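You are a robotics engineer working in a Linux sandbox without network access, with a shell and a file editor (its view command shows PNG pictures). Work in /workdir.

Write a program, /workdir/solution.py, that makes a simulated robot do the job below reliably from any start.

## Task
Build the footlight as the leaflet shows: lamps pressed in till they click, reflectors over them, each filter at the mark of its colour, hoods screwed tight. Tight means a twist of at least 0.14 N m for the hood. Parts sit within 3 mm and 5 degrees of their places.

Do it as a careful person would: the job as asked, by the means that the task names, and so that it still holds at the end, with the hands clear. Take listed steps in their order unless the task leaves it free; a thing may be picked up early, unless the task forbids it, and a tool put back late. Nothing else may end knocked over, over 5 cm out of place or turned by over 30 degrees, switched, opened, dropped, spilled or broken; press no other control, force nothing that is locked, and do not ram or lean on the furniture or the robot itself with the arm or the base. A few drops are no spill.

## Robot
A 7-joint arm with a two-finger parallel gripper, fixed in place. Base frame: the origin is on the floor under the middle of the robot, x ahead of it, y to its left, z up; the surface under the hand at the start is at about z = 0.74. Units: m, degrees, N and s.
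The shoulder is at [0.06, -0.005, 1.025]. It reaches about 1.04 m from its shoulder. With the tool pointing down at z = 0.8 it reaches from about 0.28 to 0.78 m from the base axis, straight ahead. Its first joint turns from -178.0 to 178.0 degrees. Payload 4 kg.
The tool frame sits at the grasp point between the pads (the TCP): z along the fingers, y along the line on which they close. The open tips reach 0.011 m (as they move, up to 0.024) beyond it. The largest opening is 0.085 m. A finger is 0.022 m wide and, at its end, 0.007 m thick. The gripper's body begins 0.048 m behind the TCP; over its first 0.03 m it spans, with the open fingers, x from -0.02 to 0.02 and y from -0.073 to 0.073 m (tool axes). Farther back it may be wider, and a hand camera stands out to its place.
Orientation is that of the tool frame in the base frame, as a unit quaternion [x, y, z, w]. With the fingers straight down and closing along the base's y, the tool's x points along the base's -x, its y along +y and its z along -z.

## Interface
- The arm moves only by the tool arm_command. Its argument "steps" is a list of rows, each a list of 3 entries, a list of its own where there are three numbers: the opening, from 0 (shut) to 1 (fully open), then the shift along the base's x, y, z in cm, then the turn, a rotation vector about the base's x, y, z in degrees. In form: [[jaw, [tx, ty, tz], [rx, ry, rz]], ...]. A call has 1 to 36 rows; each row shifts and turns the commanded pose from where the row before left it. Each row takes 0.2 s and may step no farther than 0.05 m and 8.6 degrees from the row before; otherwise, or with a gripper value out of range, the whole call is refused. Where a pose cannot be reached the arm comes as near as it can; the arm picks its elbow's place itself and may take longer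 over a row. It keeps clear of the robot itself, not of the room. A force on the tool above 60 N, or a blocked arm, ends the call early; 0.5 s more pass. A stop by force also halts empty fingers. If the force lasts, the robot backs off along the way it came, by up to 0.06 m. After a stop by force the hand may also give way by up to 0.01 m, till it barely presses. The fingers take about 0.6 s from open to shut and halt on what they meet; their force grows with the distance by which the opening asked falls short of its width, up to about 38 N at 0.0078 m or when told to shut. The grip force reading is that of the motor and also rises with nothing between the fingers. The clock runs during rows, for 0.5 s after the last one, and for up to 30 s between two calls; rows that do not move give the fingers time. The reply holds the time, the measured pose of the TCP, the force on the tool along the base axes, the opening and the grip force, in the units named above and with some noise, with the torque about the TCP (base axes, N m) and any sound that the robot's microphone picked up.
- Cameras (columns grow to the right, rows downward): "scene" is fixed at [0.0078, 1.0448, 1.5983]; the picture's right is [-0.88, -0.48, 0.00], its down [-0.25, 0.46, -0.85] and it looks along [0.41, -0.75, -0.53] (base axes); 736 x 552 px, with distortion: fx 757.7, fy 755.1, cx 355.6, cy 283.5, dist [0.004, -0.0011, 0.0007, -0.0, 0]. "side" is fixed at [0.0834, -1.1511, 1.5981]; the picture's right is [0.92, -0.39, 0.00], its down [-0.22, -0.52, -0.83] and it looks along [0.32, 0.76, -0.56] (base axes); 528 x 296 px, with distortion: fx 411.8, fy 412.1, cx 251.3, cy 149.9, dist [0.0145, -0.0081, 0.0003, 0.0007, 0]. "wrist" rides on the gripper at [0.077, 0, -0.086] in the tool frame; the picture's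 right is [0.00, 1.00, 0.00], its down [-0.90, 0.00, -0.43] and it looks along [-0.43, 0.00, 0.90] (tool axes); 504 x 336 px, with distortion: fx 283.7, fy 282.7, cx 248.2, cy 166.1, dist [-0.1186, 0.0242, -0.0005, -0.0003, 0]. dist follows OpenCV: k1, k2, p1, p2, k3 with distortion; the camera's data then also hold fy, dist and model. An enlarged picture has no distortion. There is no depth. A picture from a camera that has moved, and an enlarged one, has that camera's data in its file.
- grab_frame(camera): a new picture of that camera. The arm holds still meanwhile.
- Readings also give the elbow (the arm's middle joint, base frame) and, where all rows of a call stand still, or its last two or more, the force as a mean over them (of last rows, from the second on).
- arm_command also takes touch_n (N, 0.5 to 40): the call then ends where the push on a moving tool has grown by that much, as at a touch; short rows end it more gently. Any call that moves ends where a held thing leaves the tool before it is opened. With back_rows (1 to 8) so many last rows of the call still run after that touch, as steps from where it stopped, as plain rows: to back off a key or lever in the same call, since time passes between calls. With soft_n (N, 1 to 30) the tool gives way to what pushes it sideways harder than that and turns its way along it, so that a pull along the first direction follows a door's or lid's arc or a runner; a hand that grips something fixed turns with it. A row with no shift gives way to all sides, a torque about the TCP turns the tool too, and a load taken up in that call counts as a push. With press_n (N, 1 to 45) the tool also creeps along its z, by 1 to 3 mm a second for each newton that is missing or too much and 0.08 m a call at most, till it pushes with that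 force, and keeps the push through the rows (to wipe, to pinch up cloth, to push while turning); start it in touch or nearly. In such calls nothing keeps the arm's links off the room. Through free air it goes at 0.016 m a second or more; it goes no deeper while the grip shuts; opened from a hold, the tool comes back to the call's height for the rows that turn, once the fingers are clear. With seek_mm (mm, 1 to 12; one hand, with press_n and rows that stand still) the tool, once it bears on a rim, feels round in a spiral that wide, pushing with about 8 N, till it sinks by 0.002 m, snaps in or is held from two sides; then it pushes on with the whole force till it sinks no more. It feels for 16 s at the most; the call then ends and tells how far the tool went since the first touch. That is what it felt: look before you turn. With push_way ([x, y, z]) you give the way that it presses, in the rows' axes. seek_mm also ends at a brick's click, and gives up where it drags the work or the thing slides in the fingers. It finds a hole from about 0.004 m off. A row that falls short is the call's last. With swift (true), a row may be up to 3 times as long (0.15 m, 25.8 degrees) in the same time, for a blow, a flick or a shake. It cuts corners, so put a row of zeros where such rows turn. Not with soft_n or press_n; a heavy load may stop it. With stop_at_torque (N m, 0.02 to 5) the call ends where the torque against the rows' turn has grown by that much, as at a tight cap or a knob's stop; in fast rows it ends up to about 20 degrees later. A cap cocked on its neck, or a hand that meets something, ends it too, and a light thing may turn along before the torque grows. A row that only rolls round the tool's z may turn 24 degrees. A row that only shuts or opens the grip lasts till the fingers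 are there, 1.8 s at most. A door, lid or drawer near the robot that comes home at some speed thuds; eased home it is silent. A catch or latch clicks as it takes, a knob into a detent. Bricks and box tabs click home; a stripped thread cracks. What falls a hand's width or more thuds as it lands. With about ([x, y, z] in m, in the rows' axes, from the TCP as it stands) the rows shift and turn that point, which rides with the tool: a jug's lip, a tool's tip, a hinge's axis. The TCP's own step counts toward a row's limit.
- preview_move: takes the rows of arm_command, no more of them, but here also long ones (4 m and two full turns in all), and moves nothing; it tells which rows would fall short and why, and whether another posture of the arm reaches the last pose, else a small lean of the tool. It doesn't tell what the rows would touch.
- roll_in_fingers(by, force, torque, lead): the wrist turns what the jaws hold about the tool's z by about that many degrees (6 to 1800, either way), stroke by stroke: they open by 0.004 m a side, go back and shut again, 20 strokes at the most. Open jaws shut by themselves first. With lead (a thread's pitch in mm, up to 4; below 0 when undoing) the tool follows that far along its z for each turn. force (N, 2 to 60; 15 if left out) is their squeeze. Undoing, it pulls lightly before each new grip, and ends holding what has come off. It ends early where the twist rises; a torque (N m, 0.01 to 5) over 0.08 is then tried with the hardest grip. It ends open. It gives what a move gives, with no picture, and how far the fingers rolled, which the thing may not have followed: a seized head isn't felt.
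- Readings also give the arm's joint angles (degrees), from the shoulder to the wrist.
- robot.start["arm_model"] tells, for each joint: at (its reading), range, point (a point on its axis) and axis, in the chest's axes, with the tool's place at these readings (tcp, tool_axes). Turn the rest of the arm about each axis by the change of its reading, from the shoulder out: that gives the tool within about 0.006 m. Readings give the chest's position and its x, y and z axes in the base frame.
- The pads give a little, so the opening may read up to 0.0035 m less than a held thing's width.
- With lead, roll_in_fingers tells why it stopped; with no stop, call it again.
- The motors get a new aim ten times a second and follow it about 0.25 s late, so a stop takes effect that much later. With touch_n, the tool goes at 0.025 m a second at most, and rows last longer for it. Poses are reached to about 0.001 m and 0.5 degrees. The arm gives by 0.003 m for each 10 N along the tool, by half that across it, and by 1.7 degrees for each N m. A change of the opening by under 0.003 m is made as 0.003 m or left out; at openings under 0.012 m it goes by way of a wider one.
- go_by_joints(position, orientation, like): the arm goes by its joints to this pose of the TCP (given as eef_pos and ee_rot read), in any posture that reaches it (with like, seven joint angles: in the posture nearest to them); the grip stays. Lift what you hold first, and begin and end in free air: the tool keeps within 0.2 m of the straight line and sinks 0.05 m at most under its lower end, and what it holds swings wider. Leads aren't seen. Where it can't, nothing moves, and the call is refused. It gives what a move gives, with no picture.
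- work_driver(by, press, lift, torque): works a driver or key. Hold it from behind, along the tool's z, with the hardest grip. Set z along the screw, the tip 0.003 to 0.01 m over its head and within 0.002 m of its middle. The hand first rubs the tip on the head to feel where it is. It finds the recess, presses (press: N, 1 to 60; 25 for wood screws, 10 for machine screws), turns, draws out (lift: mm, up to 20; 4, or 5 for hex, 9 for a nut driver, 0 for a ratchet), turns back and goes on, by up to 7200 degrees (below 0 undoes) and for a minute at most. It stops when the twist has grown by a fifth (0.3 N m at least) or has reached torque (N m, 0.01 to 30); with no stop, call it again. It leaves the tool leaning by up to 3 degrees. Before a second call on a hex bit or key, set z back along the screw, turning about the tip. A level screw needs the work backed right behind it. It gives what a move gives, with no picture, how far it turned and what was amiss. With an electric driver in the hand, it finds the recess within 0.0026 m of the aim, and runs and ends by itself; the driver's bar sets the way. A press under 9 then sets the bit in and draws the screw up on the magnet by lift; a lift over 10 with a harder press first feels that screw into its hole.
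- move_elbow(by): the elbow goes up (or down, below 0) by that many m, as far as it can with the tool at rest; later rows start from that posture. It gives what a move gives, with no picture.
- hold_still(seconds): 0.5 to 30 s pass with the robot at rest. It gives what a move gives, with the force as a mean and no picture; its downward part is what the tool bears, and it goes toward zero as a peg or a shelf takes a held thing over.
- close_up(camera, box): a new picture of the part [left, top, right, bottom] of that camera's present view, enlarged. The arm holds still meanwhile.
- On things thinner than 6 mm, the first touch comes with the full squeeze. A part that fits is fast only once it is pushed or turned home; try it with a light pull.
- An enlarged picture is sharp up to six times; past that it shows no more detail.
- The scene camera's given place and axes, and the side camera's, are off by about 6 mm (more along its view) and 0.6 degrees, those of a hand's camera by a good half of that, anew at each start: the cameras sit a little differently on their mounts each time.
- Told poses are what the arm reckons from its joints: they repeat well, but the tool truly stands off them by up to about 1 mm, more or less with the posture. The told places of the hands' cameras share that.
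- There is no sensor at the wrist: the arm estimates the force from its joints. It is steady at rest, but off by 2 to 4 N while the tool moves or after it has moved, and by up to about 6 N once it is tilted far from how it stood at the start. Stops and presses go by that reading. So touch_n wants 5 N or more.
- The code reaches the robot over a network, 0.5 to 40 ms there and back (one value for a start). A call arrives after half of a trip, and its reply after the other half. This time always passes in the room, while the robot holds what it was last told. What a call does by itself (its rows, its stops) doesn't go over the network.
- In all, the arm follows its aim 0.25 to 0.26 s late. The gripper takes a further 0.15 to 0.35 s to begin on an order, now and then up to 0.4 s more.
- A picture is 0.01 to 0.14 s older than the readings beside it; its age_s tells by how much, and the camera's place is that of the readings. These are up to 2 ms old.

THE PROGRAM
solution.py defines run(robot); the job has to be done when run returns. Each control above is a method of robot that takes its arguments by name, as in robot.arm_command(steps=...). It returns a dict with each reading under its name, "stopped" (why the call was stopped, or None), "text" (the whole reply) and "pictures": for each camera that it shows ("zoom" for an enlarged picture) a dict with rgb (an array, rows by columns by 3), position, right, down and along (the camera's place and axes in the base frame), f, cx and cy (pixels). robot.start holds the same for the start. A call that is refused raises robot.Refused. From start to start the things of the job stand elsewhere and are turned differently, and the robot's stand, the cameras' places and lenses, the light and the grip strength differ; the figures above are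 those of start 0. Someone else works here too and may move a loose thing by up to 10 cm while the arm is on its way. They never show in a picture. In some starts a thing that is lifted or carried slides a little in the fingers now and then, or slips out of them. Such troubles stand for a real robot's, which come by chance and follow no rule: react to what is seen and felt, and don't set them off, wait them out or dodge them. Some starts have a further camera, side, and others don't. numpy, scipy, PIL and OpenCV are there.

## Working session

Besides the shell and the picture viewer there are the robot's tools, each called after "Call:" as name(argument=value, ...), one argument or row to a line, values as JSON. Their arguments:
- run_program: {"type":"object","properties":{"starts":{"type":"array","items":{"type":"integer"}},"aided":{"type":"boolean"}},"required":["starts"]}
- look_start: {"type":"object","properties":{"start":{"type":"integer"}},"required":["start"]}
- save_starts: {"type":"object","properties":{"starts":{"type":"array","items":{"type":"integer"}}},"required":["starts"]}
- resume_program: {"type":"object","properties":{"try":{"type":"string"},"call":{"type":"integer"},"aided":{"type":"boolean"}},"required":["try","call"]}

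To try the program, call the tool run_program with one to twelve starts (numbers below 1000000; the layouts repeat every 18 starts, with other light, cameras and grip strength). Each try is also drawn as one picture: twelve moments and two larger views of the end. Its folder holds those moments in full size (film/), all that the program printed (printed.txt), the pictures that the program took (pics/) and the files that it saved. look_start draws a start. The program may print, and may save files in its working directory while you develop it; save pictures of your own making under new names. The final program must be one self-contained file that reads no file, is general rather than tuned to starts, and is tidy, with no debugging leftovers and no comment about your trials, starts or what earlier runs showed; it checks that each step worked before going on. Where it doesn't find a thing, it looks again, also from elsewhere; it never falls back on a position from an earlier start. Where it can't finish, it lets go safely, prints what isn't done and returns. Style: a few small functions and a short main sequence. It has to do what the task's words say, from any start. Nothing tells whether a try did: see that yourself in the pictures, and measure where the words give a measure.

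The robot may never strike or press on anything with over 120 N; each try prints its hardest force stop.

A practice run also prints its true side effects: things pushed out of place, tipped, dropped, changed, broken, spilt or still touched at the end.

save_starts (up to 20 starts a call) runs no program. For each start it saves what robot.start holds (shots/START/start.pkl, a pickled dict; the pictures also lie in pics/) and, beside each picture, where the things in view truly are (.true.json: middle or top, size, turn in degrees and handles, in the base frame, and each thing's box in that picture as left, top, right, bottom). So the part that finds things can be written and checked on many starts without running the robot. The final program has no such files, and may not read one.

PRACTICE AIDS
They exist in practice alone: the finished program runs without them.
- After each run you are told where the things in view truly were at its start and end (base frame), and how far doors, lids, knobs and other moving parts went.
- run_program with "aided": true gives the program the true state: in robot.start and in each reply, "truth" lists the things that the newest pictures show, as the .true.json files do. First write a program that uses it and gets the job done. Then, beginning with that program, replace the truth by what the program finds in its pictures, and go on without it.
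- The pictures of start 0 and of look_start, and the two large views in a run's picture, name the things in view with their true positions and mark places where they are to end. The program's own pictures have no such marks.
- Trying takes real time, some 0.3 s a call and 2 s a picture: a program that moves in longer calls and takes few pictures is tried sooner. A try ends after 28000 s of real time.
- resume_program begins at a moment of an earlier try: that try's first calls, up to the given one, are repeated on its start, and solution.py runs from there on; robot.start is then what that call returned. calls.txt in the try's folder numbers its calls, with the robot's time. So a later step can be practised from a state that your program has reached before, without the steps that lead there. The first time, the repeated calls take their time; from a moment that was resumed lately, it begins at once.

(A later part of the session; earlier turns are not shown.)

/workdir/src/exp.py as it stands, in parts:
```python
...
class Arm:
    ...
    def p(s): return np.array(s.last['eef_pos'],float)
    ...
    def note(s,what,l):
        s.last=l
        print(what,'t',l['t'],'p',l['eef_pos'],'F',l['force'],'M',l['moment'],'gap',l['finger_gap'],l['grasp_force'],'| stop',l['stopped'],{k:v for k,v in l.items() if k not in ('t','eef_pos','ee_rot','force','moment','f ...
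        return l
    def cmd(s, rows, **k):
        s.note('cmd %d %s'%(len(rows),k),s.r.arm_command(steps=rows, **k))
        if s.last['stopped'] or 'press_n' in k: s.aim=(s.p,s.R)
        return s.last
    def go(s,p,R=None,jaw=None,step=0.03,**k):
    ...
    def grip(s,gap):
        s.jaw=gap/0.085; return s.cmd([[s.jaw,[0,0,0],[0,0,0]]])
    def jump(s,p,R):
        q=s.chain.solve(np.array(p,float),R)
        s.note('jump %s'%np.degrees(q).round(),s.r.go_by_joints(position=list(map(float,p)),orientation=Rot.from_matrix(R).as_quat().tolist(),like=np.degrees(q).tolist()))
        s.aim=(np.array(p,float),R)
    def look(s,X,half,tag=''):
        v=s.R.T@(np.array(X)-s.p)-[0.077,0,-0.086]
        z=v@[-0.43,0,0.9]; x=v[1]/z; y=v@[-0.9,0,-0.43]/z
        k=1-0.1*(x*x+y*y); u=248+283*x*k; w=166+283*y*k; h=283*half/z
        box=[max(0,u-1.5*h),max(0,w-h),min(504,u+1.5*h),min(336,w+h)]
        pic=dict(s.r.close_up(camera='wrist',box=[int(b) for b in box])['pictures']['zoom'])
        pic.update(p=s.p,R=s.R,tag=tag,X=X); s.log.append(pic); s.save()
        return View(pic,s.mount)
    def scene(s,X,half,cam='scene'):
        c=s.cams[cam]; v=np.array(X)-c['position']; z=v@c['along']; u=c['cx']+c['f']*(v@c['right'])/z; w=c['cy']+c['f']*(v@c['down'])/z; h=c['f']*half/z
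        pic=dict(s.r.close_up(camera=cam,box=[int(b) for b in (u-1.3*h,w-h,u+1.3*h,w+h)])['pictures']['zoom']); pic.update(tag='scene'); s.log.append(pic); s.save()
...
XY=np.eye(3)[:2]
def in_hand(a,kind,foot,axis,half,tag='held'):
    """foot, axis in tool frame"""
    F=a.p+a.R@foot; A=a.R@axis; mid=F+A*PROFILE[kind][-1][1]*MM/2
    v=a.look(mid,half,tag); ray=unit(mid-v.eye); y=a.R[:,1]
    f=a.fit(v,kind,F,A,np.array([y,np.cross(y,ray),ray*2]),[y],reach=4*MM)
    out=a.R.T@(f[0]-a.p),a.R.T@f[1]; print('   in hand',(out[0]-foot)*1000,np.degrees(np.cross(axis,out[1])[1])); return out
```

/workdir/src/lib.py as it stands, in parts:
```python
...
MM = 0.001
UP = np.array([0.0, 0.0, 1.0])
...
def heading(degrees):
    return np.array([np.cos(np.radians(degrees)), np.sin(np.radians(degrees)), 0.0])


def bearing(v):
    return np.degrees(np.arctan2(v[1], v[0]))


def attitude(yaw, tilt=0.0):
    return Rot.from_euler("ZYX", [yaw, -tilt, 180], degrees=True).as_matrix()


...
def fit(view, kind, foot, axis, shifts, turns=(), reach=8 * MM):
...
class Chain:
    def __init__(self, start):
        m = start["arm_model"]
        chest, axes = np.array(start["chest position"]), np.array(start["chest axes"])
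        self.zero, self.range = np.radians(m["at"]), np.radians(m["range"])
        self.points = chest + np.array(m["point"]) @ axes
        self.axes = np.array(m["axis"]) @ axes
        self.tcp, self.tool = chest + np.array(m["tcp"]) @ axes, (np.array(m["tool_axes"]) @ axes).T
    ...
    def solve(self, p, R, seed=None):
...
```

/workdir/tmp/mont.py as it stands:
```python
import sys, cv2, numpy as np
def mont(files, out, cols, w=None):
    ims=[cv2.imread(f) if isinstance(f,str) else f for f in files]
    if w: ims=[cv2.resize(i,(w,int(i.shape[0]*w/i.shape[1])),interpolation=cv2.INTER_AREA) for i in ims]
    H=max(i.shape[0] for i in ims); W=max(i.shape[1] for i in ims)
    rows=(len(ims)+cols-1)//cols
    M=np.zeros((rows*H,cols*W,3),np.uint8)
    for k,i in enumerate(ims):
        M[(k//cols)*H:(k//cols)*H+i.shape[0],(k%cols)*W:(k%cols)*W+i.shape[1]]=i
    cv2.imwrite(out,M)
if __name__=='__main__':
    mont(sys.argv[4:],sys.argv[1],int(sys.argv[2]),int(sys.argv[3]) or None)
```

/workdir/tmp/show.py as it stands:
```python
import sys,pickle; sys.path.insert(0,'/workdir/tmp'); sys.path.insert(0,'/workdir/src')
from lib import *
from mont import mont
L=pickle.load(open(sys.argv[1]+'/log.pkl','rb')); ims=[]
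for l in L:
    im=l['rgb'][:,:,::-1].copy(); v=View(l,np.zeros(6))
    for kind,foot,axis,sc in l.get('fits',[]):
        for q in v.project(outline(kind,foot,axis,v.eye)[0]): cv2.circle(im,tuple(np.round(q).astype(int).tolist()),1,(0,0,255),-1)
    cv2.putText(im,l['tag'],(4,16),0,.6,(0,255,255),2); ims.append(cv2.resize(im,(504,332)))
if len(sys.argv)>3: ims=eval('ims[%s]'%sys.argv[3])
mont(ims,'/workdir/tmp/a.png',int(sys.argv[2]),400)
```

View /workdir/tmp/a.png

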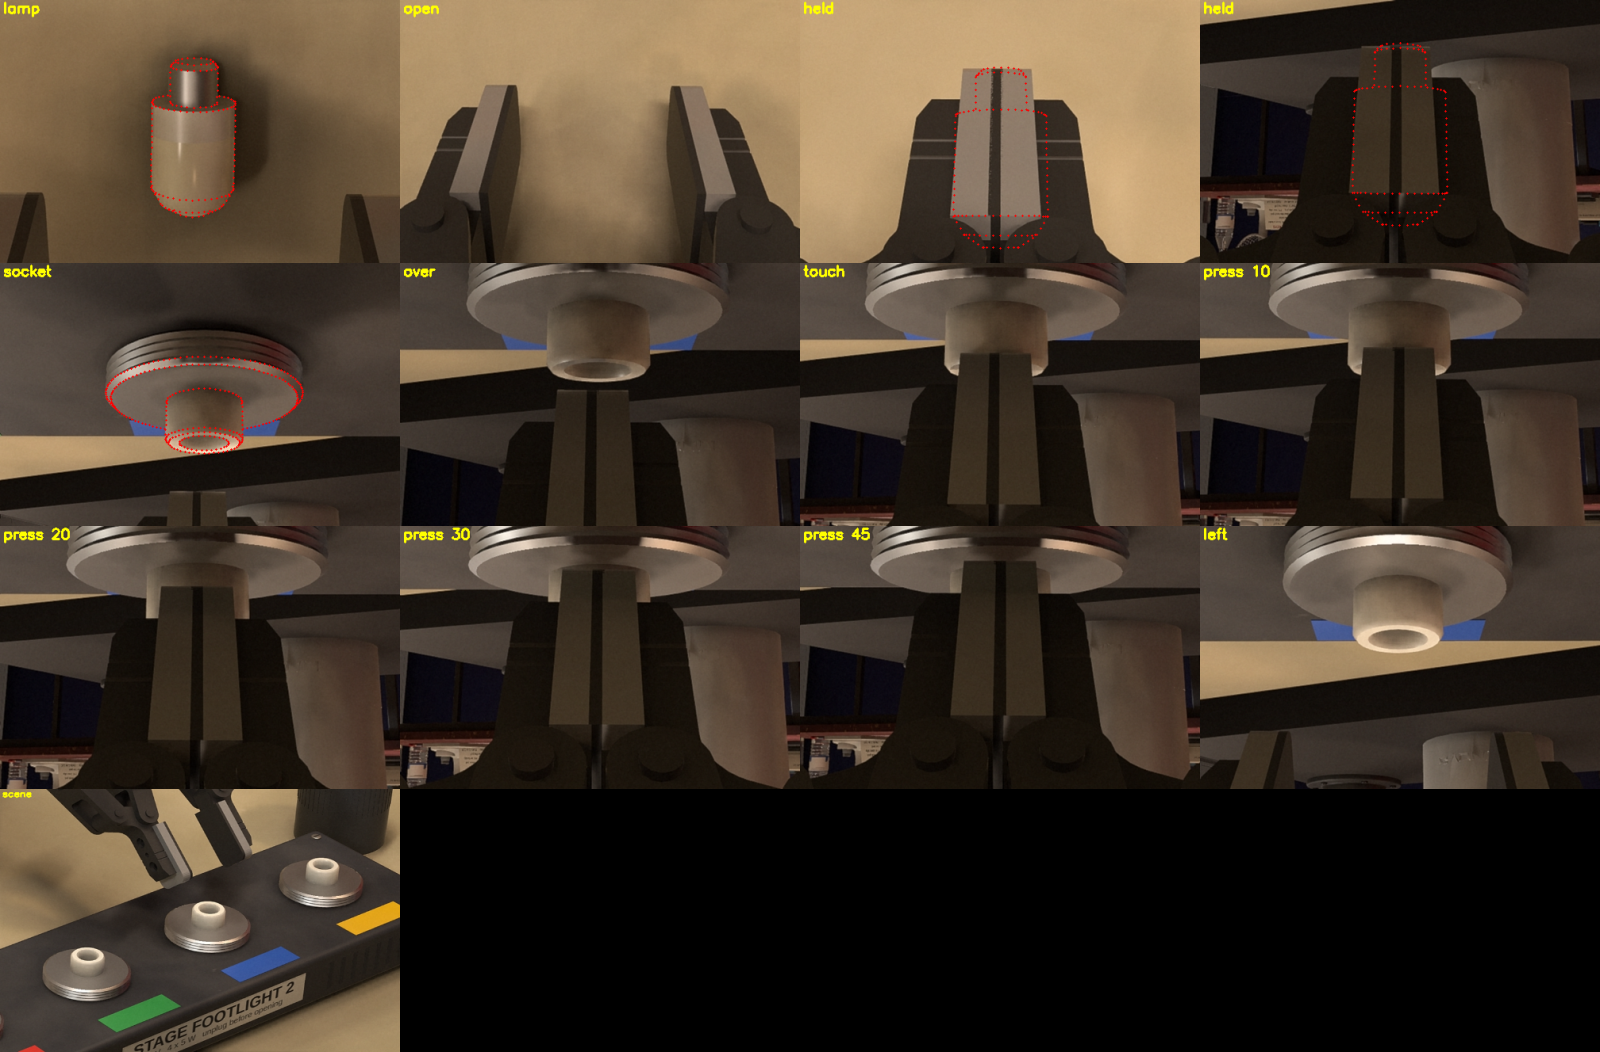

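```bash
cd /workdir; cat > src/e1.py <<'EOF'
def truth(a,name,near):
    T=a.r.grab_frame(camera='scene')['truth']
    t=min((t for t in T if name in t['name']),key=lambda t:np.linalg.norm(np.array(t['centre'][:2])-near[:2])); print('   truth',t['centre'],t['yaw'],t['tilt'],t['foot_top_z']); return t
def run(robot):
    a=Arm(robot); a.cams=robot.start['pictures']
    S=np.array([0.431,-0.098,0.7865]); C=np.array([0.42,0.265,0.748])
    while True:
        t=truth(a,'lamp',C); ax=heading(t['yaw']); C=np.array(t['centre'])
        a.jump(C+[0,0,0.10],attitude(bearing(-ax),15)); a.grip(0.036)
        v=a.look(C,0.025,'lamp'); foot,ax,sc=a.fit(v,'lamp',C-ax*15*MM,ax,XY,[UP])
        if sc<0.4: continue
        R=attitude(bearing(-ax),45)
        corner=foot+ax*19*MM; corner[2]=0.7415
        P=corner-R@np.array([-11,0,24])*MM
        a.go(P+[0,0,0.04],R); a.go(P,step=0.01,touch_n=8); a.fit(a.look(C,0.03,'open'),'lamp',foot,ax,XY,[UP]); a.grip(0); a.go(P+[0,0,0.05],step=0.01)
        if a.last['finger_gap']>0.01: break
    g=(R.T@(foot-P),R.T@ax); g=in_hand(a,'lamp',*g,0.022)
    a.go(P+[0,0,0.17])
    for yaw in (-25,-55,-85,5,35):
        R=attitude(yaw,-45); T=S+[0,0,0.01]-R@g[0]
        if all(a.chain.solve(T+[0,0,h],R) is not None for h in (0,0.1)): break
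    a.jump(T+[0,0,0.1],R)
    a.go(T+[0,0,0.022],R)
    g=in_hand(a,'lamp',*g,0.022)
    v=a.look(S,0.03,'socket'); S=a.fit(v,'socket',S,UP,XY)[0]
    T=S+[0,0,0.01]-R@g[0]
    a.go(T+[0,0,0.003]); a.look(S+[0,0,0.015],0.022,'over'); print('err',(a.p-a.aim[0])*1000)
    a.go(T-[0,0,0.012],step=0.002,touch_n=6); print('depth',(T-a.p)*1000); a.look(S+[0,0,0.015],0.022,'touch')
    for n in (10,20,30,45):
        a.cmd([[0,[0,0,0],[0,0,0]]]*6,press_n=n,push_way=[0,0,-1]); print('depth',(T-a.p)*1000); a.look(S+[0,0,0.015],0.022,'press %d'%n)
        if 'click' in a.last['text']: break
    a.grip(0.036); a.go(a.p+[0,0,0.05]); a.look(S+[0,0,0.015],0.025,'left'); a.scene(S,0.08); truth(a,'lamp',S)
EOF
cat src/lib.py src/exp.py src/e1.py > solution.py
```

```text
(no output)
```

Call:
run_program(
  starts=[0],
  aided=true,
)

```text
start 0: the program ran to its end; ended at 34 s after 32 calls; force stops 0; side effects: none; picture: runs/006_start0/film.png
truly, at the start (base frame, m): footlight housing middle [0.448, -0.061, 0.768], turned -115.0 degrees; reflector middle [0.657, 0.344, 0.76], turned 107.0 degrees; red filter middle [0.652, 0.042, 0.75], turned 114.0 degrees; reflector middle [0.685, 0.153, 0.76], turned -77.0 degrees; green filter middle [0.686, -0.161, 0.75], turned -70.0 degrees; reflector middle [0.768, 0.395, 0.76], turned 27.0 degrees; blue filter middle [0.736, 0.04, 0.75], turned -80.0 degrees; reflector middle [0.733, 0.266, 0.76], turned 59.0 degrees; yellow filter middle [0.665, -0.075, 0.75], turned -41.0 degrees; lamp middle [0.42, 0.265, 0.748], turned 90.0 degrees; hood middle [0.427, -0.306, 0.77], turned -136.0 degrees; lamp middle [0.423, 0.19, 0.748], turned 107.0 degrees; hood middle [0.504, -0.46, 0.77], turned 55.0 degrees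; lamp middle [0.474, 0.235, 0.748], turned -162.0 degrees; hood middle [0.683, -0.249, 0.77], turned -129.0 degrees; lamp middle [0.649, 0.218, 0.748], turned -48.0 degrees
truly, at the end (base frame, m): footlight housing middle [0.448, -0.061, 0.768], turned -115.0 degrees; reflector middle [0.657, 0.344, 0.76], turned 107.0 degrees; red filter middle [0.652, 0.042, 0.75], turned 114.0 degrees; reflector middle [0.685, 0.153, 0.76], turned -77.0 degrees; green filter middle [0.686, -0.161, 0.75], turned -70.0 degrees; reflector middle [0.768, 0.395, 0.76], turned 27.0 degrees; blue filter middle [0.736, 0.04, 0.75], turned -80.0 degrees; reflector middle [0.733, 0.266, 0.76], turned 59.0 degrees; yellow filter middle [0.665, -0.075, 0.75], turned -41.0 degrees; lamp middle [0.43, -0.1, 0.805], turned -9.0 degrees; hood middle [0.427, -0.306, 0.77], turned -136.0 degrees; lamp middle [0.423, 0.19, 0.748], turned 107.0 degrees; hood middle [0.504, -0.46, 0.77], turned 55.0 degrees; lamp middle [0.474, 0.235, 0.748], turned -162.0 degrees; hood middle [0.683, -0.249, 0.77], turned -129.0 degrees; lamp middle [0.649, 0.218, 0.748], turned -48.0 degrees
61 37.8 | stop None {}
   fit lamp [419.3432 249.57   794.7298] [0.0006 0.9995 0.0318] 0.38
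   in hand [-1.783   0.1119  3.733 ] -1.973520157572352
cmd 4 {} t 12.2 p [0.4201, 0.2786, 0.9365] F [2.0, -0.8, -1.2] M [-0.01, 0.12, -0.2] gap 0.0161 37.6 | stop None {}
jump [-19.  53.  -1.  62.  -4. 110.  -6.] t 20.9 p [0.4513, -0.1072, 0.9262] F [1.4, 0.4, -0.3] M [-0.14, 0.16, 0.09] gap 0.0161 38.1 | stop None {}
cmd 3 {} t 22.1 p [0.4507, -0.107, 0.8472] F [1.8, 0.8, -0.2] M [-0.3, 0.08, 0.21] gap 0.0161 38.0 | stop None {}
   fit lamp [434.1169 -98.8165 818.0179] [-0.0237  0.0061  0.9997] 0.47
   in hand [ 2.3726 -0.3929 -2.876 ] 3.448512092022466
   fit socket [429.0588 -98.251  786.5   ] [0. 0. 1.] 0.8
cmd 1 {} t 22.9 p [0.4456, -0.1059, 0.8285] F [0.7, 0.8, 1.6] M [-0.38, -0.22, 0.23] gap 0.0161 37.7 | stop None {}
err [-0.0504  0.3977 -0.2153]
cmd 8 {'touch_n': 6} t 24.4 p [0.4456, -0.1057, 0.8264] F [1.1, 0.3, 1.1] M [-0.28, -0.11, 0.22] gap 0.0161 37.3 | stop stopped in row 4: the force on the tool changed by as much as was asked; the commanded pose now lies on the row's line, as far along as the tool got {'stopped in row 4': "the force on the tool changed by as much as was asked; the commanded pose now lies on the row's line, as far along as the tool got"}
depth [ 0.0504 -0.5977 -0.6847]
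cmd 6 {'press_n': 10, 'push_way': [0, 0, -1]} t 26.1 p [0.4458, -0.1057, 0.8262] F [0.2, 0.1, 10.3] M [-0.12, 0.08, 0.17] gap 0.0161 37.2 | stop None {'mean force': [0.51, 0.11, 9.32]}
depth [-0.1496 -0.5977 -0.4847]
cmd 6 {'press_n': 20, 'push_way': [0, 0, -1]} t 27.8 p [0.4479, -0.107, 0.8251] F [2.2, -0.9, 19.7] M [-0.09, 0.15, 0.12] gap 0.0161 37.4 | stop None {'mean force': [0.89, -0.63, 18.13]}
depth [-2.2496  0.7023  0.6153]
cmd 6 {'press_n': 30, 'push_way': [0, 0, -1]} t 29.5 p [0.4537, -0.1098, 0.8172] F [12.2, -6.5, 26.2] M [-0.1, 0.16, 0.02] gap 0.0161 37.4 | stop None {'mean force': [9.91, -3.99, 22.57]}
depth [-8.0496  3.5023  8.5153]
cmd 6 {'press_n': 45, 'push_way': [0, 0, -1]} t 31.3 p [0.4517, -0.1091, 0.8112] F [5.4, -2.6, 45.6] M [-0.11, 0.16, 0.19] gap 0.0161 37.8 | stop None {'mean force': [7.32, -3.55, 38.94]}
depth [-6.0496  2.8023 14.5153]
cmd 1 {} t 33.0 p [0.4516, -0.109, 0.8109] F [-1.0, 0.3, 0.5] M [-0.25, -0.32, 0.06] gap 0.0367 0.0 | stop None {'mean force': [-0.21, 0.8, 0.61]}
cmd 2 {} t 33.9 p [0.4453, -0.106, 0.8397] F [0.3, 0.1, 0.3] M [-0.1, -0.22, -0.06] gap 0.0367 0.0 | stop None {}
   truth [0.43, -0.1, 0.805] -9.0 0 [0.79, 0.82]
```

```bash
cd /workdir; head -22 runs/006_start0/printed.txt | cut -c1-170; python3 tmp/show.py runs/006_start0 4
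```

```text
   truth [0.42, 0.265, 0.748] 90.0 90 [0.74, 0.756]
jump [  45.   39.    3.   93.   11.   60. -139.] t 2.7 p [0.4197, 0.2649, 0.8475] F [0.9, -0.9, 0.3] M [0.06, 0.05, 0.02] gap 0.0851 0.0 | stop None {}
cmd 1 {} t 4.2 p [0.4199, 0.2648, 0.8477] F [0.8, -1.0, 0.4] M [0.08, 0.05, 0.03] gap 0.0356 0.1 | stop None {'mean force': [0.96, -0.97, 0.31]}
   fit lamp [419.9104 250.7023 748.    ] [0. 1. 0.] 0.6
cmd 4 {} t 5.8 p [0.4199, 0.2792, 0.8062] F [0.8, -1.4, 0.9] M [-0.05, 0.13, -0.02] gap 0.0356 0.0 | stop None {}
cmd 5 {'touch_n': 8} t 7.9 p [0.4199, 0.2792, 0.7663] F [0.0, -1.6, 3.0] M [0.37, -0.07, 0.04] gap 0.0356 0.0 | stop None {}
   fit lamp [419.7582 250.4908 748.    ] [0.0001 1.     0.    ] 0.47
cmd 1 {} t 9.1 p [0.4199, 0.2792, 0.7663] F [0.1, -1.6, 3.5] M [0.39, -0.09, 0.05] gap 0.0161 37.4 | stop None {'mean force': [0.15, -1.55, 3.23]}
cmd 6 {} t 10.8 p [0.4195, 0.2792, 0.8168] F [1.3, -1.4, 0.4] M [0.02, 0.14, -0.29] gap 0.0161 37.8 | stop None {}
   fit lamp [419.3432 249.57   794.7298] [0.0006 0.9995 0.0318] 0.38
   in hand [-1.783   0.1119  3.733 ] -1.973520157572352
cmd 4 {} t 12.2 p [0.4201, 0.2786, 0.9365] F [2.0, -0.8, -1.2] M [-0.01, 0.12, -0.2] gap 0.0161 37.6 | stop None {}
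jump [-19.  53.  -1.  62.  -4. 110.  -6.] t 20.9 p [0.4513, -0.1072, 0.9262] F [1.4, 0.4, -0.3] M [-0.14, 0.16, 0.09] gap 0.0161 38.1 | stop None {}
cmd 3 {} t 22.1 p [0.4507, -0.107, 0.8472] F [1.8, 0.8, -0.2] M [-0.3, 0.08, 0.21] gap 0.0161 38.0 | stop None {}
   fit lamp [434.1169 -98.8165 818.0179] [-0.0237  0.0061  0.9997] 0.47
   in hand [ 2.3726 -0.3929 -2.876 ] 3.448512092022466
   fit socket [429.0588 -98.251  786.5   ] [0. 0. 1.] 0.8
cmd 1 {} t 22.9 p [0.4456, -0.1059, 0.8285] F [0.7, 0.8, 1.6] M [-0.38, -0.22, 0.23] gap 0.0161 37.7 | stop None {}
err [-0.0504  0.3977 -0.2153]
cmd 8 {'touch_n': 6} t 24.4 p [0.4456, -0.1057, 0.8264] F [1.1, 0.3, 1.1] M [-0.28, -0.11, 0.22] gap 0.0161 37.3 | stop stopped in row 4: the force on the tool changed by
depth [ 0.0504 -0.5977 -0.6847]
cmd 6 {'press_n': 10, 'push_way': [0, 0, -1]} t 26.1 p [0.4458, -0.1057, 0.8262] F [0.2, 0.1, 10.3] M [-0.12, 0.08, 0.17] gap 0.0161 37.2 | stop None {'mean force': [0.51
```

View /workdir/tmp/a.png

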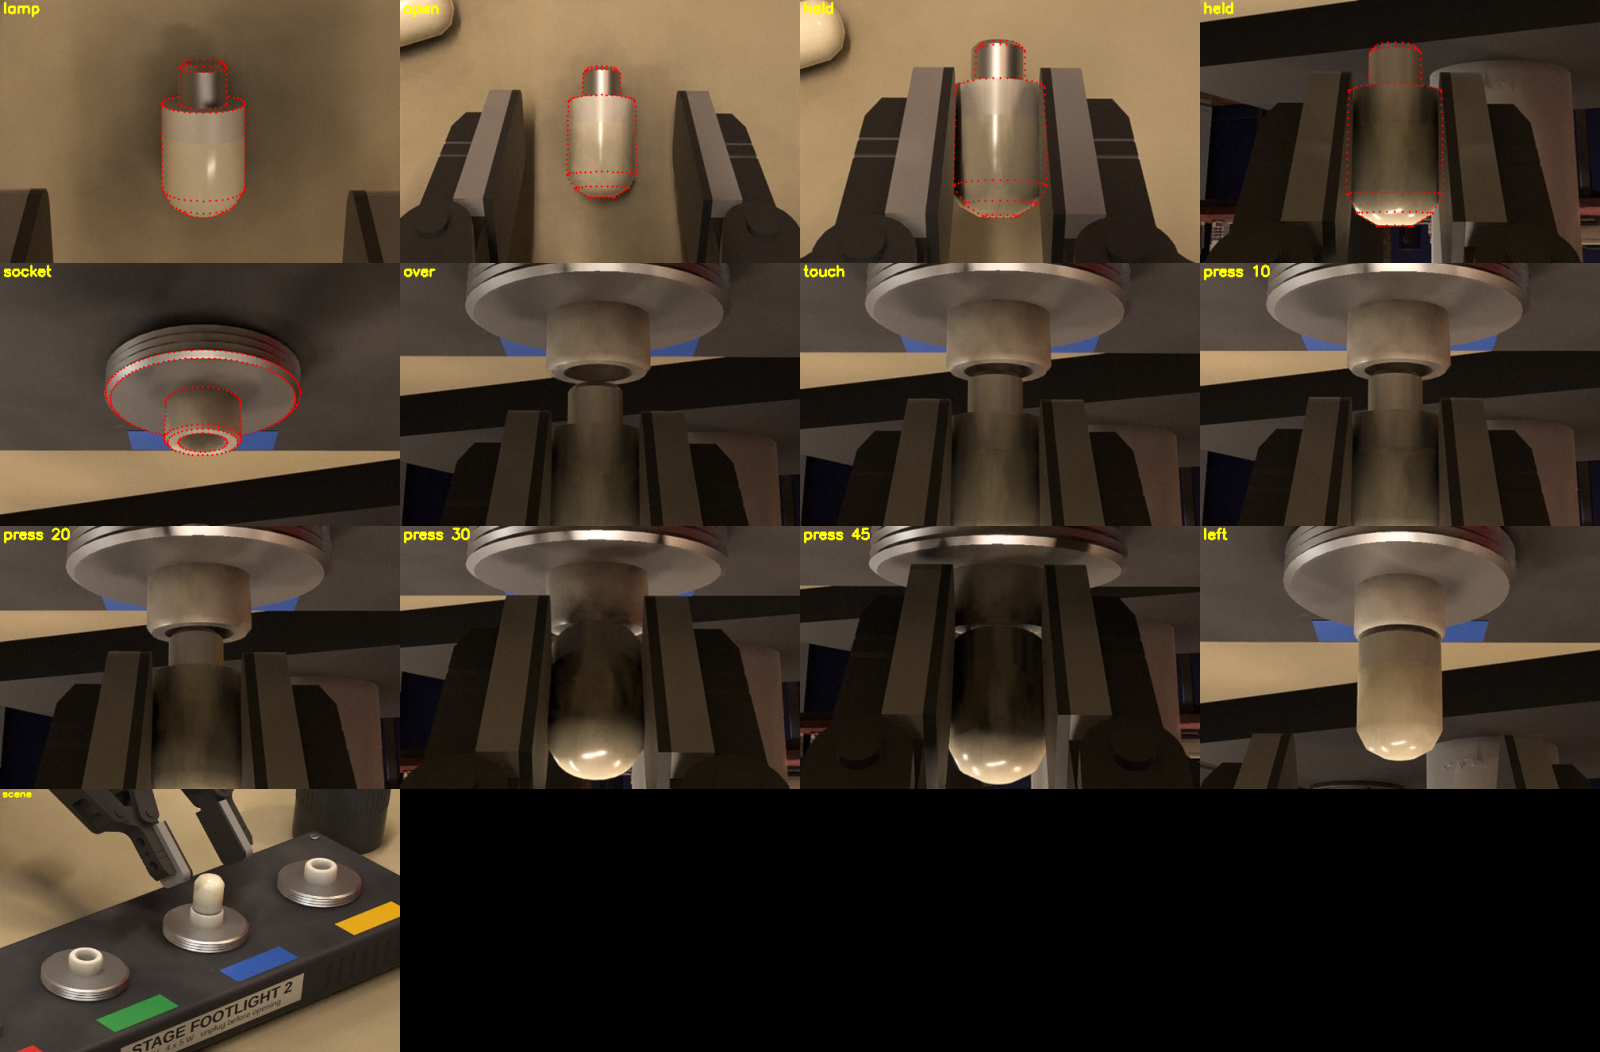

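```bash
cd /workdir; python3 - <<'EOF'
s=open('src/e1.py').read()
s=s[:s.index("    g=(R.T@(foot-P)")]
s+='''    g=(R.T@(foot-P),R.T@ax); S=np.array([0.4305,-0.0989,0.7865])
    a.go(P+[0,0,0.17]); yaw=-25
    R=attitude(yaw,-45); T=S+[0,0,0.01]-R@g[0]
    a.jump(T+[0,0,0.1],R)
    a.go(T+[0,0,0.022],R)
    v=a.look(S+[0,0,0.015],0.035,'socket'); a.fit(v,'socket',S,UP,np.eye(3)[[1,2,0]])
    import io,contextlib
    for way in (heading(yaw),heading(yaw+90)):
      for d in (-3,-2,-1.3,-0.6,0,0.6,1.3,2,3):
        with contextlib.redirect_stdout(io.StringIO()):
            a.go(T+[0,0,0.003]+way*d*MM); e=a.p-T
            a.go(T+way*d*MM-[0,0,0.012],step=0.002,touch_n=5); f=a.p-T; F=a.last['force']
            a.go(a.p+[0,0,0.008],R)
        print(d,'before',(np.array([e@heading(yaw),e@heading(yaw+90)])*1000).round(1),'after',(np.array([f@heading(yaw),f@heading(yaw+90),f[2]])*1000).round(1),F)
    in_hand(a,'lamp',*g,0.022)
    a.go(T+[0,0,0.003]+heading(yaw)*3*MM); a.go(a.aim[0]-[0,0,0.012],step=0.002,touch_n=5)
    a.cmd([[0,[0,0,0],[0,0,0]]]*6,press_n=10,push_way=[0,0,-1],seek_mm=5); print('depth',(T-a.p)*1000); a.look(S+[0,0,0.015],0.022,'seek')
    a.grip(0.03); a.go(a.p+[0,0,0.05]); a.look(S+[0,0,0.015],0.025,'left');  truth(a,'lamp',S)
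    a.jump(S+[0,0,0.1],attitude(yaw)); a.grip(0); a.go(S+[0,0,0.062]); a.go(S+[0,0,0.05],step=0.002,touch_n=5)
    for n in (10,15,20,25,30,37,45):
        a.cmd([[0,[0,0,0],[0,0,0]]]*6,press_n=n)
        if 'click' in a.last['text']: print(a.last['text']); break
    a.go(a.p+[0,0,0.05]); a.look(S+[0,0,0.015],0.03,'done'); truth(a,'lamp',S)
'''
open('src/e2.py','w').write(s)
EOF
cat src/lib.py src/exp.py src/e2.py > solution.py
```

```text
(no output)
```

Call:
run_program(
  starts=[0],
  aided=true,
)

```text
start 0: the program ran to its end; ended at 107 s after 90 calls; force stops 0; side effects: none; picture: runs/007_start0/film.png
truly, at the start (base frame, m): footlight housing middle [0.448, -0.061, 0.768], turned -115.0 degrees; reflector middle [0.657, 0.344, 0.76], turned 107.0 degrees; red filter middle [0.652, 0.042, 0.75], turned 114.0 degrees; reflector middle [0.685, 0.153, 0.76], turned -77.0 degrees; green filter middle [0.686, -0.161, 0.75], turned -70.0 degrees; reflector middle [0.768, 0.395, 0.76], turned 27.0 degrees; blue filter middle [0.736, 0.04, 0.75], turned -80.0 degrees; reflector middle [0.733, 0.266, 0.76], turned 59.0 degrees; yellow filter middle [0.665, -0.075, 0.75], turned -41.0 degrees; lamp middle [0.42, 0.265, 0.748], turned 90.0 degrees; hood middle [0.427, -0.306, 0.77], turned -136.0 degrees; lamp middle [0.423, 0.19, 0.748], turned 107.0 degrees; hood middle [0.504, -0.46, 0.77], turned 55.0 degrees; lamp middle [0.474, 0.235, 0.748], turned -162.0 degrees; hood middle [0.683, -0.249, 0.77], turned -129.0 degrees; lamp middle [0.649, 0.218, 0.748], turned -48.0 degrees
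truly, at the end (base frame, m): footlight housing middle [0.448, -0.061, 0.768], turned -115.0 degrees; reflector middle [0.657, 0.344, 0.76], turned 107.0 degrees; red filter middle [0.652, 0.042, 0.75], turned 114.0 degrees; reflector middle [0.685, 0.153, 0.76], turned -77.0 degrees; green filter middle [0.686, -0.161, 0.75], turned -70.0 degrees; reflector middle [0.768, 0.395, 0.76], turned 27.0 degrees; blue filter middle [0.736, 0.04, 0.75], turned -80.0 degrees; reflector middle [0.733, 0.266, 0.76], turned 59.0 degrees; yellow filter middle [0.665, -0.075, 0.75], turned -41.0 degrees; lamp middle [0.43, -0.1, 0.804], turned -34.0 degrees; hood middle [0.427, -0.306, 0.77], turned -136.0 degrees; lamp middle [0.423, 0.19, 0.748], turned 107.0 degrees; hood middle [0.504, -0.46, 0.77], turned 55.0 degrees; lamp middle [0.474, 0.235, 0.748], turned -162.0 degrees; hood middle [0.683, -0.249, 0.77], turned -129.0 degrees; lamp middle [0.649, 0.218, 0.748], turned -48.0 degrees
e'}
depth [-0.661   0.3878  6.2924]
cmd 1 {} t 86.3 p [0.4476, -0.107, 0.8183] F [0.7, -0.3, -0.7] M [-0.07, -0.03, 0.0] gap 0.0297 0.0 | stop None {'mean force': [0.64, -0.38, -0.48]}
cmd 2 {} t 87.2 p [0.4477, -0.1067, 0.868] F [0.5, -0.1, -0.2] M [-0.13, -0.08, -0.09] gap 0.0297 0.0 | stop None {}
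   truth [0.43, -0.1, 0.805] -34.0 0 [0.79, 0.82]
jump [-15.  22.  -0. 112.   0.  46. -10.] t 90.8 p [0.4309, -0.0984, 0.8868] F [0.0, -1.0, -0.6] M [0.06, 0.09, 0.06] gap 0.0297 0.1 | stop None {}
cmd 1 {} t 92.0 p [0.4306, -0.0985, 0.8867] F [0.2, -1.1, 0.0] M [0.09, 0.14, 0.05] gap 0.0 30.3 | stop None {'mean force': [0.09, -1.14, -0.16]}
cmd 2 {} t 92.9 p [0.4304, -0.0986, 0.8482] F [1.9, -1.3, 1.0] M [-0.02, 0.23, 0.09] gap 0.0 30.5 | stop None {}
cmd 7 {'touch_n': 5} t 94.3 p [0.4308, -0.099, 0.844] F [-0.4, -0.1, 1.9] M [-0.16, -0.05, 0.15] gap 0.0 30.4 | stop stopped in row 5: the force on the tool changed by as much as was asked; the commanded pose now lies on the row's line, as far along as the tool got {'stopped in row 5': "the force on the tool changed by as much as was asked; the commanded pose now lies on the row's line, as far along as the tool got"}
cmd 6 {'press_n': 10} t 96.0 p [0.4312, -0.0991, 0.8438] F [-2.2, -0.9, 9.7] M [-0.13, -0.03, 0.17] gap 0.0 27.4 | stop None {'mean force': [-1.98, -0.37, 8.96]}
cmd 6 {'press_n': 15} t 97.7 p [0.4317, -0.0993, 0.8435] F [-2.9, -1.6, 15.8] M [-0.05, 0.08, 0.19] gap 0.0 27.6 | stop None {'mean force': [-2.54, -0.69, 14.34]}
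cmd 6 {'press_n': 20} t 99.5 p [0.4319, -0.0996, 0.8433] F [-3.3, -1.2, 19.9] M [-0.01, 0.08, 0.17] gap 0.0 27.9 | stop None {'mean force': [-3.19, -1.16, 19.44]}
cmd 6 {'press_n': 25} t 101.2 p [0.4314, -0.0994, 0.8424] F [-4.8, -1.8, 24.8] M [0.07, 0.25, 0.17] gap 0.0 27.9 | stop None {'mean force': [-4.51, -1.43, 23.81], 'heard': 'snap'}
cmd 6 {'press_n': 30} t 102.9 p [0.4314, -0.0994, 0.8423] F [-6.8, -1.2, 31.6] M [0.07, 0.29, 0.19] gap 0.0 28.2 | stop None {'mean force': [-5.49, -0.89, 29.64]}
cmd 6 {'press_n': 37} t 104.6 p [0.4315, -0.0994, 0.8423] F [-8.3, -0.9, 38.7] M [0.1, 0.33, 0.2] gap 0.0 27.8 | stop None {'mean force': [-7.23, -0.63, 36.27]}
cmd 6 {'press_n': 45} t 106.3 p [0.4314, -0.0993, 0.8422] F [-8.4, 0.2, 44.3] M [0.13, 0.35, 0.19] gap 0.0 27.5 | stop None {'mean force': [-8.53, 0.17, 43.99]}
cmd 2 {} t 107.2 p [0.4309, -0.0991, 0.8729] F [1.5, -2.1, -0.3] M [0.25, 0.13, -0.11] gap 0.0 30.4 | stop None {}
   truth [0.43, -0.1, 0.804] -34.0 0 [0.789, 0.819]
```

```bash
cd /workdir; sed -n 13,38p runs/007_start0/printed.txt | cut -c1-700; python3 tmp/show.py runs/007_start0 4 2:
```

```text
   fit socket [429.7381 -98.3253 787.6829] [0. 0. 1.] 0.82
-3 before [-3.2  0.1] after [-3.2 -0.5  1. ] [1.4, 1.2, 1.5]
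-2 before [-2.2  0.1] after [-2.   0.3  0.9] [0.4, 0.6, 0.2]
-1.3 before [-1.1  0.2] after [ 0.   0.1 -0.9] [1.5, -0.3, -1.0]
-0.6 before [-1.8 -0.2] after [-1.2 -0.3  0.4] [2.3, 1.0, 0.2]
0 before [-0.5  0.7] after [-0.5  0.5  1.2] [-0.4, 0.9, 1.3]
0.6 before [ 0.5 -0.6] after [ 1.1 -0.3 -5. ] [1.5, 0.7, 1.7]
1.3 before [1.  0.1] after [ 1.1 -0.4 -5.4] [1.8, -0.4, 1.8]
2 before [1.9 0.4] after [ 1.4 -0.3 -3.3] [0.4, -0.5, 0.6]
3 before [3.8 0.6] after [3.5 0.5 1.1] [0.9, 1.1, 0.3]
-3 before [ 0. -3.] after [-0.2 -3.   1.3] [0.0, 2.0, 2.1]
-2 before [ 0.  -1.3] after [ 0.8 -0.9 -5.3] [1.6, 1.2, 1.1]
-1.3 before [ 0.1 -1.7] after [-0.2 -2.   0.6] [2.1, 0.8, -0.5]
-0.6 before [-0.7 -0.7] after [ 0.5 -0.6 -5.3] [1.3, 0.8, 1.8]
0 before [-0.3 -0.7] after [-1.   0.6  0.6] [2.1, -0.3, 0.1]
0.6 before [ 0.5 -0.5] after [ 0.4 -0.4 -4.9] [1.9, 0.5, 1.5]
1.3 before [0.  1.6] after [ 0.2  0.6 -1. ] [0.9, -2.2, -1.0]
2 before [-0.  3.] after [-0.6  3.1  1.5] [0.8, 1.6, -0.3]
3 before [-0.1  2.9] after [-0.   3.   1.5] [2.3, 1.0, 1.2]
   fit lamp [431.5254 -95.486  804.8529] [-0.0575  0.033   0.9978] 0.55
   in hand [ 0.371  -0.7043  1.1927] 3.6460148569856097
cmd 1 {} t 74.9 p [0.4498, -0.1081, 0.828] F [1.3, 2.7, 0.3] M [-0.49, 0.06, 0.32] gap 0.0156 38.5 | stop None {}
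cmd 7 {'touch_n': 5} t 76.2 p [0.4503, -0.1084, 0.8257] F [1.4, 2.0, 0.0] M [-0.41, 0.1, 0.33] gap 0.0156 38.1 | stop stopped in row 4: the force on the tool changed by as much as was asked; the commanded pose now lies on the row's line, as far along as the tool got {'stopped in row 4': "the force on the tool changed by as much as was asked; the commanded pose now lies on the row's line, as far along as the tool got"}
cmd 6 {'press_n': 10, 'push_way': [0, 0, -1], 'seek_mm': 5} t 85.1 p [0.4477, -0.107, 0.8184] F [0.7, -0.6, 0.5] M [-0.04, 0.0, -0.02] gap 0.0161 38.2 | stop stopped in row 6: it sank and bears again, or is held from two sides; the commanded pose is now the measured one {'mean force': [1.54, 0.72, 7.86], 'the tool went since the first touch': [-0.0025, 0.0015, -0.0073], 'stopped in row 6': 'it sank and bears again, or is held from two sides; the commanded pose is now the measured one'}
depth [-0.661   0.3878  6.2924]
cmd 1 {} t 86.3 p [0.4476, -0.107, 0.8183] F [0.7, -0.3, -0.7] M [-0.07, -0.03, 0.0] gap 0.0297 0.0 | stop None {'mean force': [0.64, -0.38, -0.48]}
```

View /workdir/tmp/a.png

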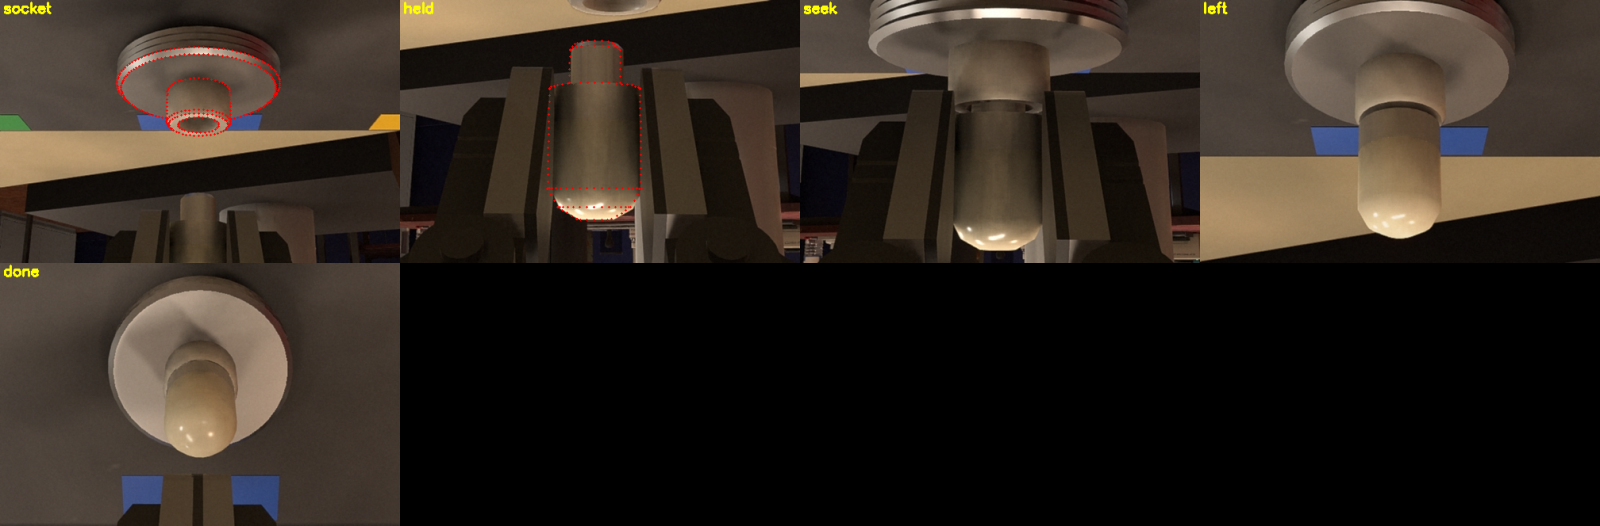

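```bash
cd /workdir
python3 - <<'EOF'
import pickle
d=pickle.load(open('shots/0/start.pkl','rb'))
st={k:d[k] for k in ('arm_model','chest position','chest axes')}
cam={k:(v.tolist() if hasattr(v,'tolist') else v) for k,v in d['pictures']['scene'].items() if k!='rgb'}
s=open('src/e1.py').read()
s=s[:s.index('def run')]
s+='''ST=%r
CAM={k:np.array(v) for k,v in %r.items()}
'''%(st,cam)
open('src/res0.py','w').write(s)
EOF
cat > src/e3.py <<'EOF'
def run(robot):
    a=Arm(robot); a.cams={'scene':CAM}; a.chain=Chain(ST); a.last=robot.hold_still(seconds=0.5); a.aim=(a.p,a.R); a.jaw=0
    S=np.array([0.4305,-0.0989,0.7865])
    for kind,name,C,tip,reach,seat,w in [('reflector','reflector',[0.685,0.153,0.74],15,21.5,0,44),('filter','blue',[0.736,0.04,0.74],5.5,21.5,34,44),('hood','hood',[0.427,-0.306,0.74],36,19,-7,56)]:
        while True:
            C=np.array(truth(a,name,np.array(C))['centre']); C[2]=0.74
            R=attitude(-25 if kind=='hood' else 90); P=C+[0,0,(tip+reach)*MM]
            a.go(np.r_[a.p[:2],0.93]); a.jump(P+[0,0,0.09],R); a.grip((w+20)*MM)
            foot,_,sc=a.fit(a.look(C+[0,0,0.02],0.045,kind),kind,C,UP,XY)
            P=foot+[0,0,(tip+reach)*MM]
            a.go(P,step=0.01,touch_n=8); a.fit(a.look(C+[0,0,0.02],0.045,'open'),kind,foot,UP,XY); a.grip(0); a.go(P+[0,0,0.05],step=0.01)
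            if a.last['finger_gap']>0.03: break
        g=(R.T@(foot-P),R.T@UP); g2=in_hand(a,kind,*g,0.04)
        a.go(np.r_[a.p[:2],0.93]); R=attitude(-25); T=S+[0,0,seat*MM]-R@g[0]
        a.go(np.r_[T[:2],0.93],R); h={'reflector':42,'filter':15,'hood':70}[kind]
        a.go(T+[0,0,h*MM]); in_hand(a,kind,*g,0.04); a.look(S+[0,0,0.02],0.07,'over')
        a.go(T-[0,0,0.005],step=0.004,touch_n=5); print('   left',(a.p-T)*1000); a.scene(S+[0,0,0.03],0.06)
        if kind!='hood':
            a.cmd([[0,[0,0,0],[0,0,0]]]*6,press_n=10); print('   left',(a.p-T)*1000)
            a.grip((w+14)*MM); a.go(a.p+[0,0,0.06]); a.fit(a.look(S+[0,0,0.03],0.045,'left'),kind,S+[0,0,seat*MM],UP,np.eye(3)); truth(a,name,S)
    a.cmd([[0,[0,0,0],[0,0,0]]]*6,press_n=6); print('   left',(a.p-T)*1000); print(truth(a,name,S))
    for k in range(10):
        a.note('roll',robot.roll_in_fingers(by=120,force=15,torque=0.2,lead=2.5)); print(a.last['joint angles']); truth(a,name,S)
        if k==0: print(a.last['text'])
    a.aim=(a.p,a.R); a.grip(0.07); a.go(a.p+[0,0,0.06]); a.fit(a.look(S+[0,0,0.03],0.045,'left'),kind,S+[0,0,seat*MM],UP,np.eye(3)); a.scene(S+[0,0,0.03],0.06)
EOF
cat src/lib.py src/exp.py src/res0.py src/e3.py > solution.py; tail -1 runs/007_start0/calls.txt
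```

```text
90 107.2 s grab_frame
```

Call:
resume_program(
  try="007_start0",
  call=90,
  aided=true,
)

```text
start 0: the program ran to its end; ended at 342 s after 88 calls; force stops 0; side effects: none; picture: runs/008_start0/film.png
truly, at the start (base frame, m): footlight housing middle [0.448, -0.061, 0.768], turned -115.0 degrees; reflector middle [0.657, 0.344, 0.76], turned 107.0 degrees; red filter middle [0.652, 0.042, 0.75], turned 114.0 degrees; reflector middle [0.685, 0.153, 0.76], turned -77.0 degrees; green filter middle [0.686, -0.161, 0.75], turned -70.0 degrees; reflector middle [0.768, 0.395, 0.76], turned 27.0 degrees; blue filter middle [0.736, 0.04, 0.75], turned -80.0 degrees; reflector middle [0.733, 0.266, 0.76], turned 59.0 degrees; yellow filter middle [0.665, -0.075, 0.75], turned -41.0 degrees; lamp middle [0.42, 0.265, 0.748], turned 90.0 degrees; hood middle [0.427, -0.306, 0.77], turned -136.0 degrees; lamp middle [0.423, 0.19, 0.748], turned 107.0 degrees; hood middle [0.504, -0.46, 0.77], turned 55.0 degrees; lamp middle [0.474, 0.235, 0.748], turned -162.0 degrees; hood middle [0.683, -0.249, 0.77], turned -129.0 degrees; lamp middle [0.649, 0.218, 0.748], turned -48.0 degrees
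truly, at the end (base frame, m): footlight housing middle [0.448, -0.061, 0.768], turned -115.0 degrees; reflector middle [0.657, 0.344, 0.76], turned 107.0 degrees; red filter middle [0.652, 0.042, 0.75], turned 114.0 degrees; reflector middle [0.429, -0.1, 0.807], turned 167.0 degrees; green filter middle [0.686, -0.161, 0.75], turned -70.0 degrees; reflector middle [0.768, 0.395, 0.76], turned 27.0 degrees; blue filter middle [0.731, 0.041, 0.75], turned -32.0 degrees; reflector middle [0.733, 0.266, 0.76], turned 59.0 degrees; yellow filter middle [0.665, -0.075, 0.75], turned -41.0 degrees; lamp middle [0.43, -0.1, 0.804], turned -34.0 degrees; hood middle [0.43, -0.1, 0.81], turned -145.0 degrees; lamp middle [0.423, 0.19, 0.748], turned 107.0 degrees; hood middle [0.504, -0.46, 0.77], turned 55.0 degrees; lamp middle [0.474, 0.235, 0.748], turned -162.0 degrees; hood middle [0.683, -0.249, 0.77], turned -129.0 degrees; lamp middle [0.649, 0.218, 0.748], turned -48.0 degrees
'mean force': [0.43, -1.69, 0.55], 'fingers rolled': 120.0, 'strokes': 3}
[11.9, 31.3, 38.2, 116.0, -28.6, 42.7, -101.0]
   truth [0.43, -0.1, 0.814] -136.0 0 [0.784, 0.845]
roll t 245.4 p [0.4302, -0.1, 0.8368] F [0.3, -2.7, 0.1] M [0.37, 0.03, -0.06] gap 0.0689 0.0 | stop None {'mean force': [0.35, -2.65, 0.16], 'fingers rolled': 120.0, 'strokes': 3}
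[12.1, 31.7, 38.9, 115.9, -29.5, 43.1, -100.2]
   truth [0.43, -0.1, 0.813] 104.0 0 [0.783, 0.844]
roll t 262.1 p [0.4302, -0.1, 0.8366] F [0.7, -0.3, 0.7] M [-0.02, 0.08, -0.02] gap 0.07 0.2 | stop None {'mean force': [0.74, -0.22, 0.71], 'fingers rolled': 120.0, 'strokes': 3}
[12.4, 32.1, 39.6, 115.5, -29.8, 43.9, -99.5]
   truth [0.43, -0.1, 0.813] -16.0 0 [0.782, 0.843]
roll t 279.0 p [0.4304, -0.1001, 0.8365] F [0.4, -1.5, 0.2] M [0.16, 0.02, -0.12] gap 0.0695 0.1 | stop None {'mean force': [-0.08, -1.24, 0.22], 'fingers rolled': 120.0, 'strokes': 3}
[12.2, 32.8, 40.1, 114.7, -30.4, 45.6, -98.9]
   truth [0.43, -0.1, 0.812] -137.0 0 [0.782, 0.843]
roll t 295.7 p [0.4303, -0.1004, 0.8364] F [0.7, -1.2, -0.4] M [0.07, 0.1, -0.01] gap 0.0693 0.1 | stop None {'mean force': [0.72, -1.18, -0.08], 'fingers rolled': 120.0, 'strokes': 3}
[11.7, 33.2, 40.4, 114.1, -31.0, 46.8, -98.3]
   truth [0.43, -0.1, 0.811] 103.0 0 [0.781, 0.842]
roll t 312.4 p [0.4305, -0.1, 0.8373] F [0.8, -0.3, 0.1] M [-0.06, 0.12, 0.01] gap 0.07 0.0 | stop None {'mean force': [0.56, -0.59, -0.2], 'fingers rolled': 120.0, 'strokes': 3}
[12.7, 33.3, 41.1, 114.0, -30.7, 46.9, -99.1]
   truth [0.43, -0.1, 0.811] -19.0 0 [0.78, 0.841]
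roll t 328.9 p [0.4303, -0.1003, 0.8372] F [0.5, -1.9, 0.3] M [0.17, 0.03, -0.04] gap 0.07 0.1 | stop None {'mean force': [0.45, -1.84, 0.37], 'fingers rolled': 120.0, 'strokes': 3}
[12.5, 33.0, 41.1, 114.5, -31.3, 46.3, -97.9]
   truth [0.43, -0.1, 0.81] -139.0 0 [0.78, 0.841]
roll t 340.7 p [0.4303, -0.1003, 0.8376] F [1.4, -1.0, 0.0] M [0.19, 0.23, -0.13] gap 0.07 0.0 | stop the twist at the wrist rose to the torque asked for {'mean force': [1.53, -0.92, -0.09], 'fingers rolled': 2.0, 'strokes': 2}
[13.4, 33.3, 42.4, 114.5, -32.0, 46.7, -101.4]
   truth [0.43, -0.1, 0.81] -145.0 0 [0.78, 0.841]
cmd 1 {} t 341.4 p [0.4303, -0.1003, 0.8376] F [1.4, -0.9, -0.1] M [0.18, 0.22, -0.13] gap 0.07 0.1 | stop None {'mean force': [1.46, -0.92, -0.13]}
cmd 2 {} t 342.3 p [0.4304, -0.0997, 0.8974] F [0.6, 0.4, -0.2] M [-0.14, 0.11, 0.02] gap 0.07 0.1 | stop None {}
   fit hood [430.5591 -99.547  779.0007] [0. 0. 1.] 0.73
```

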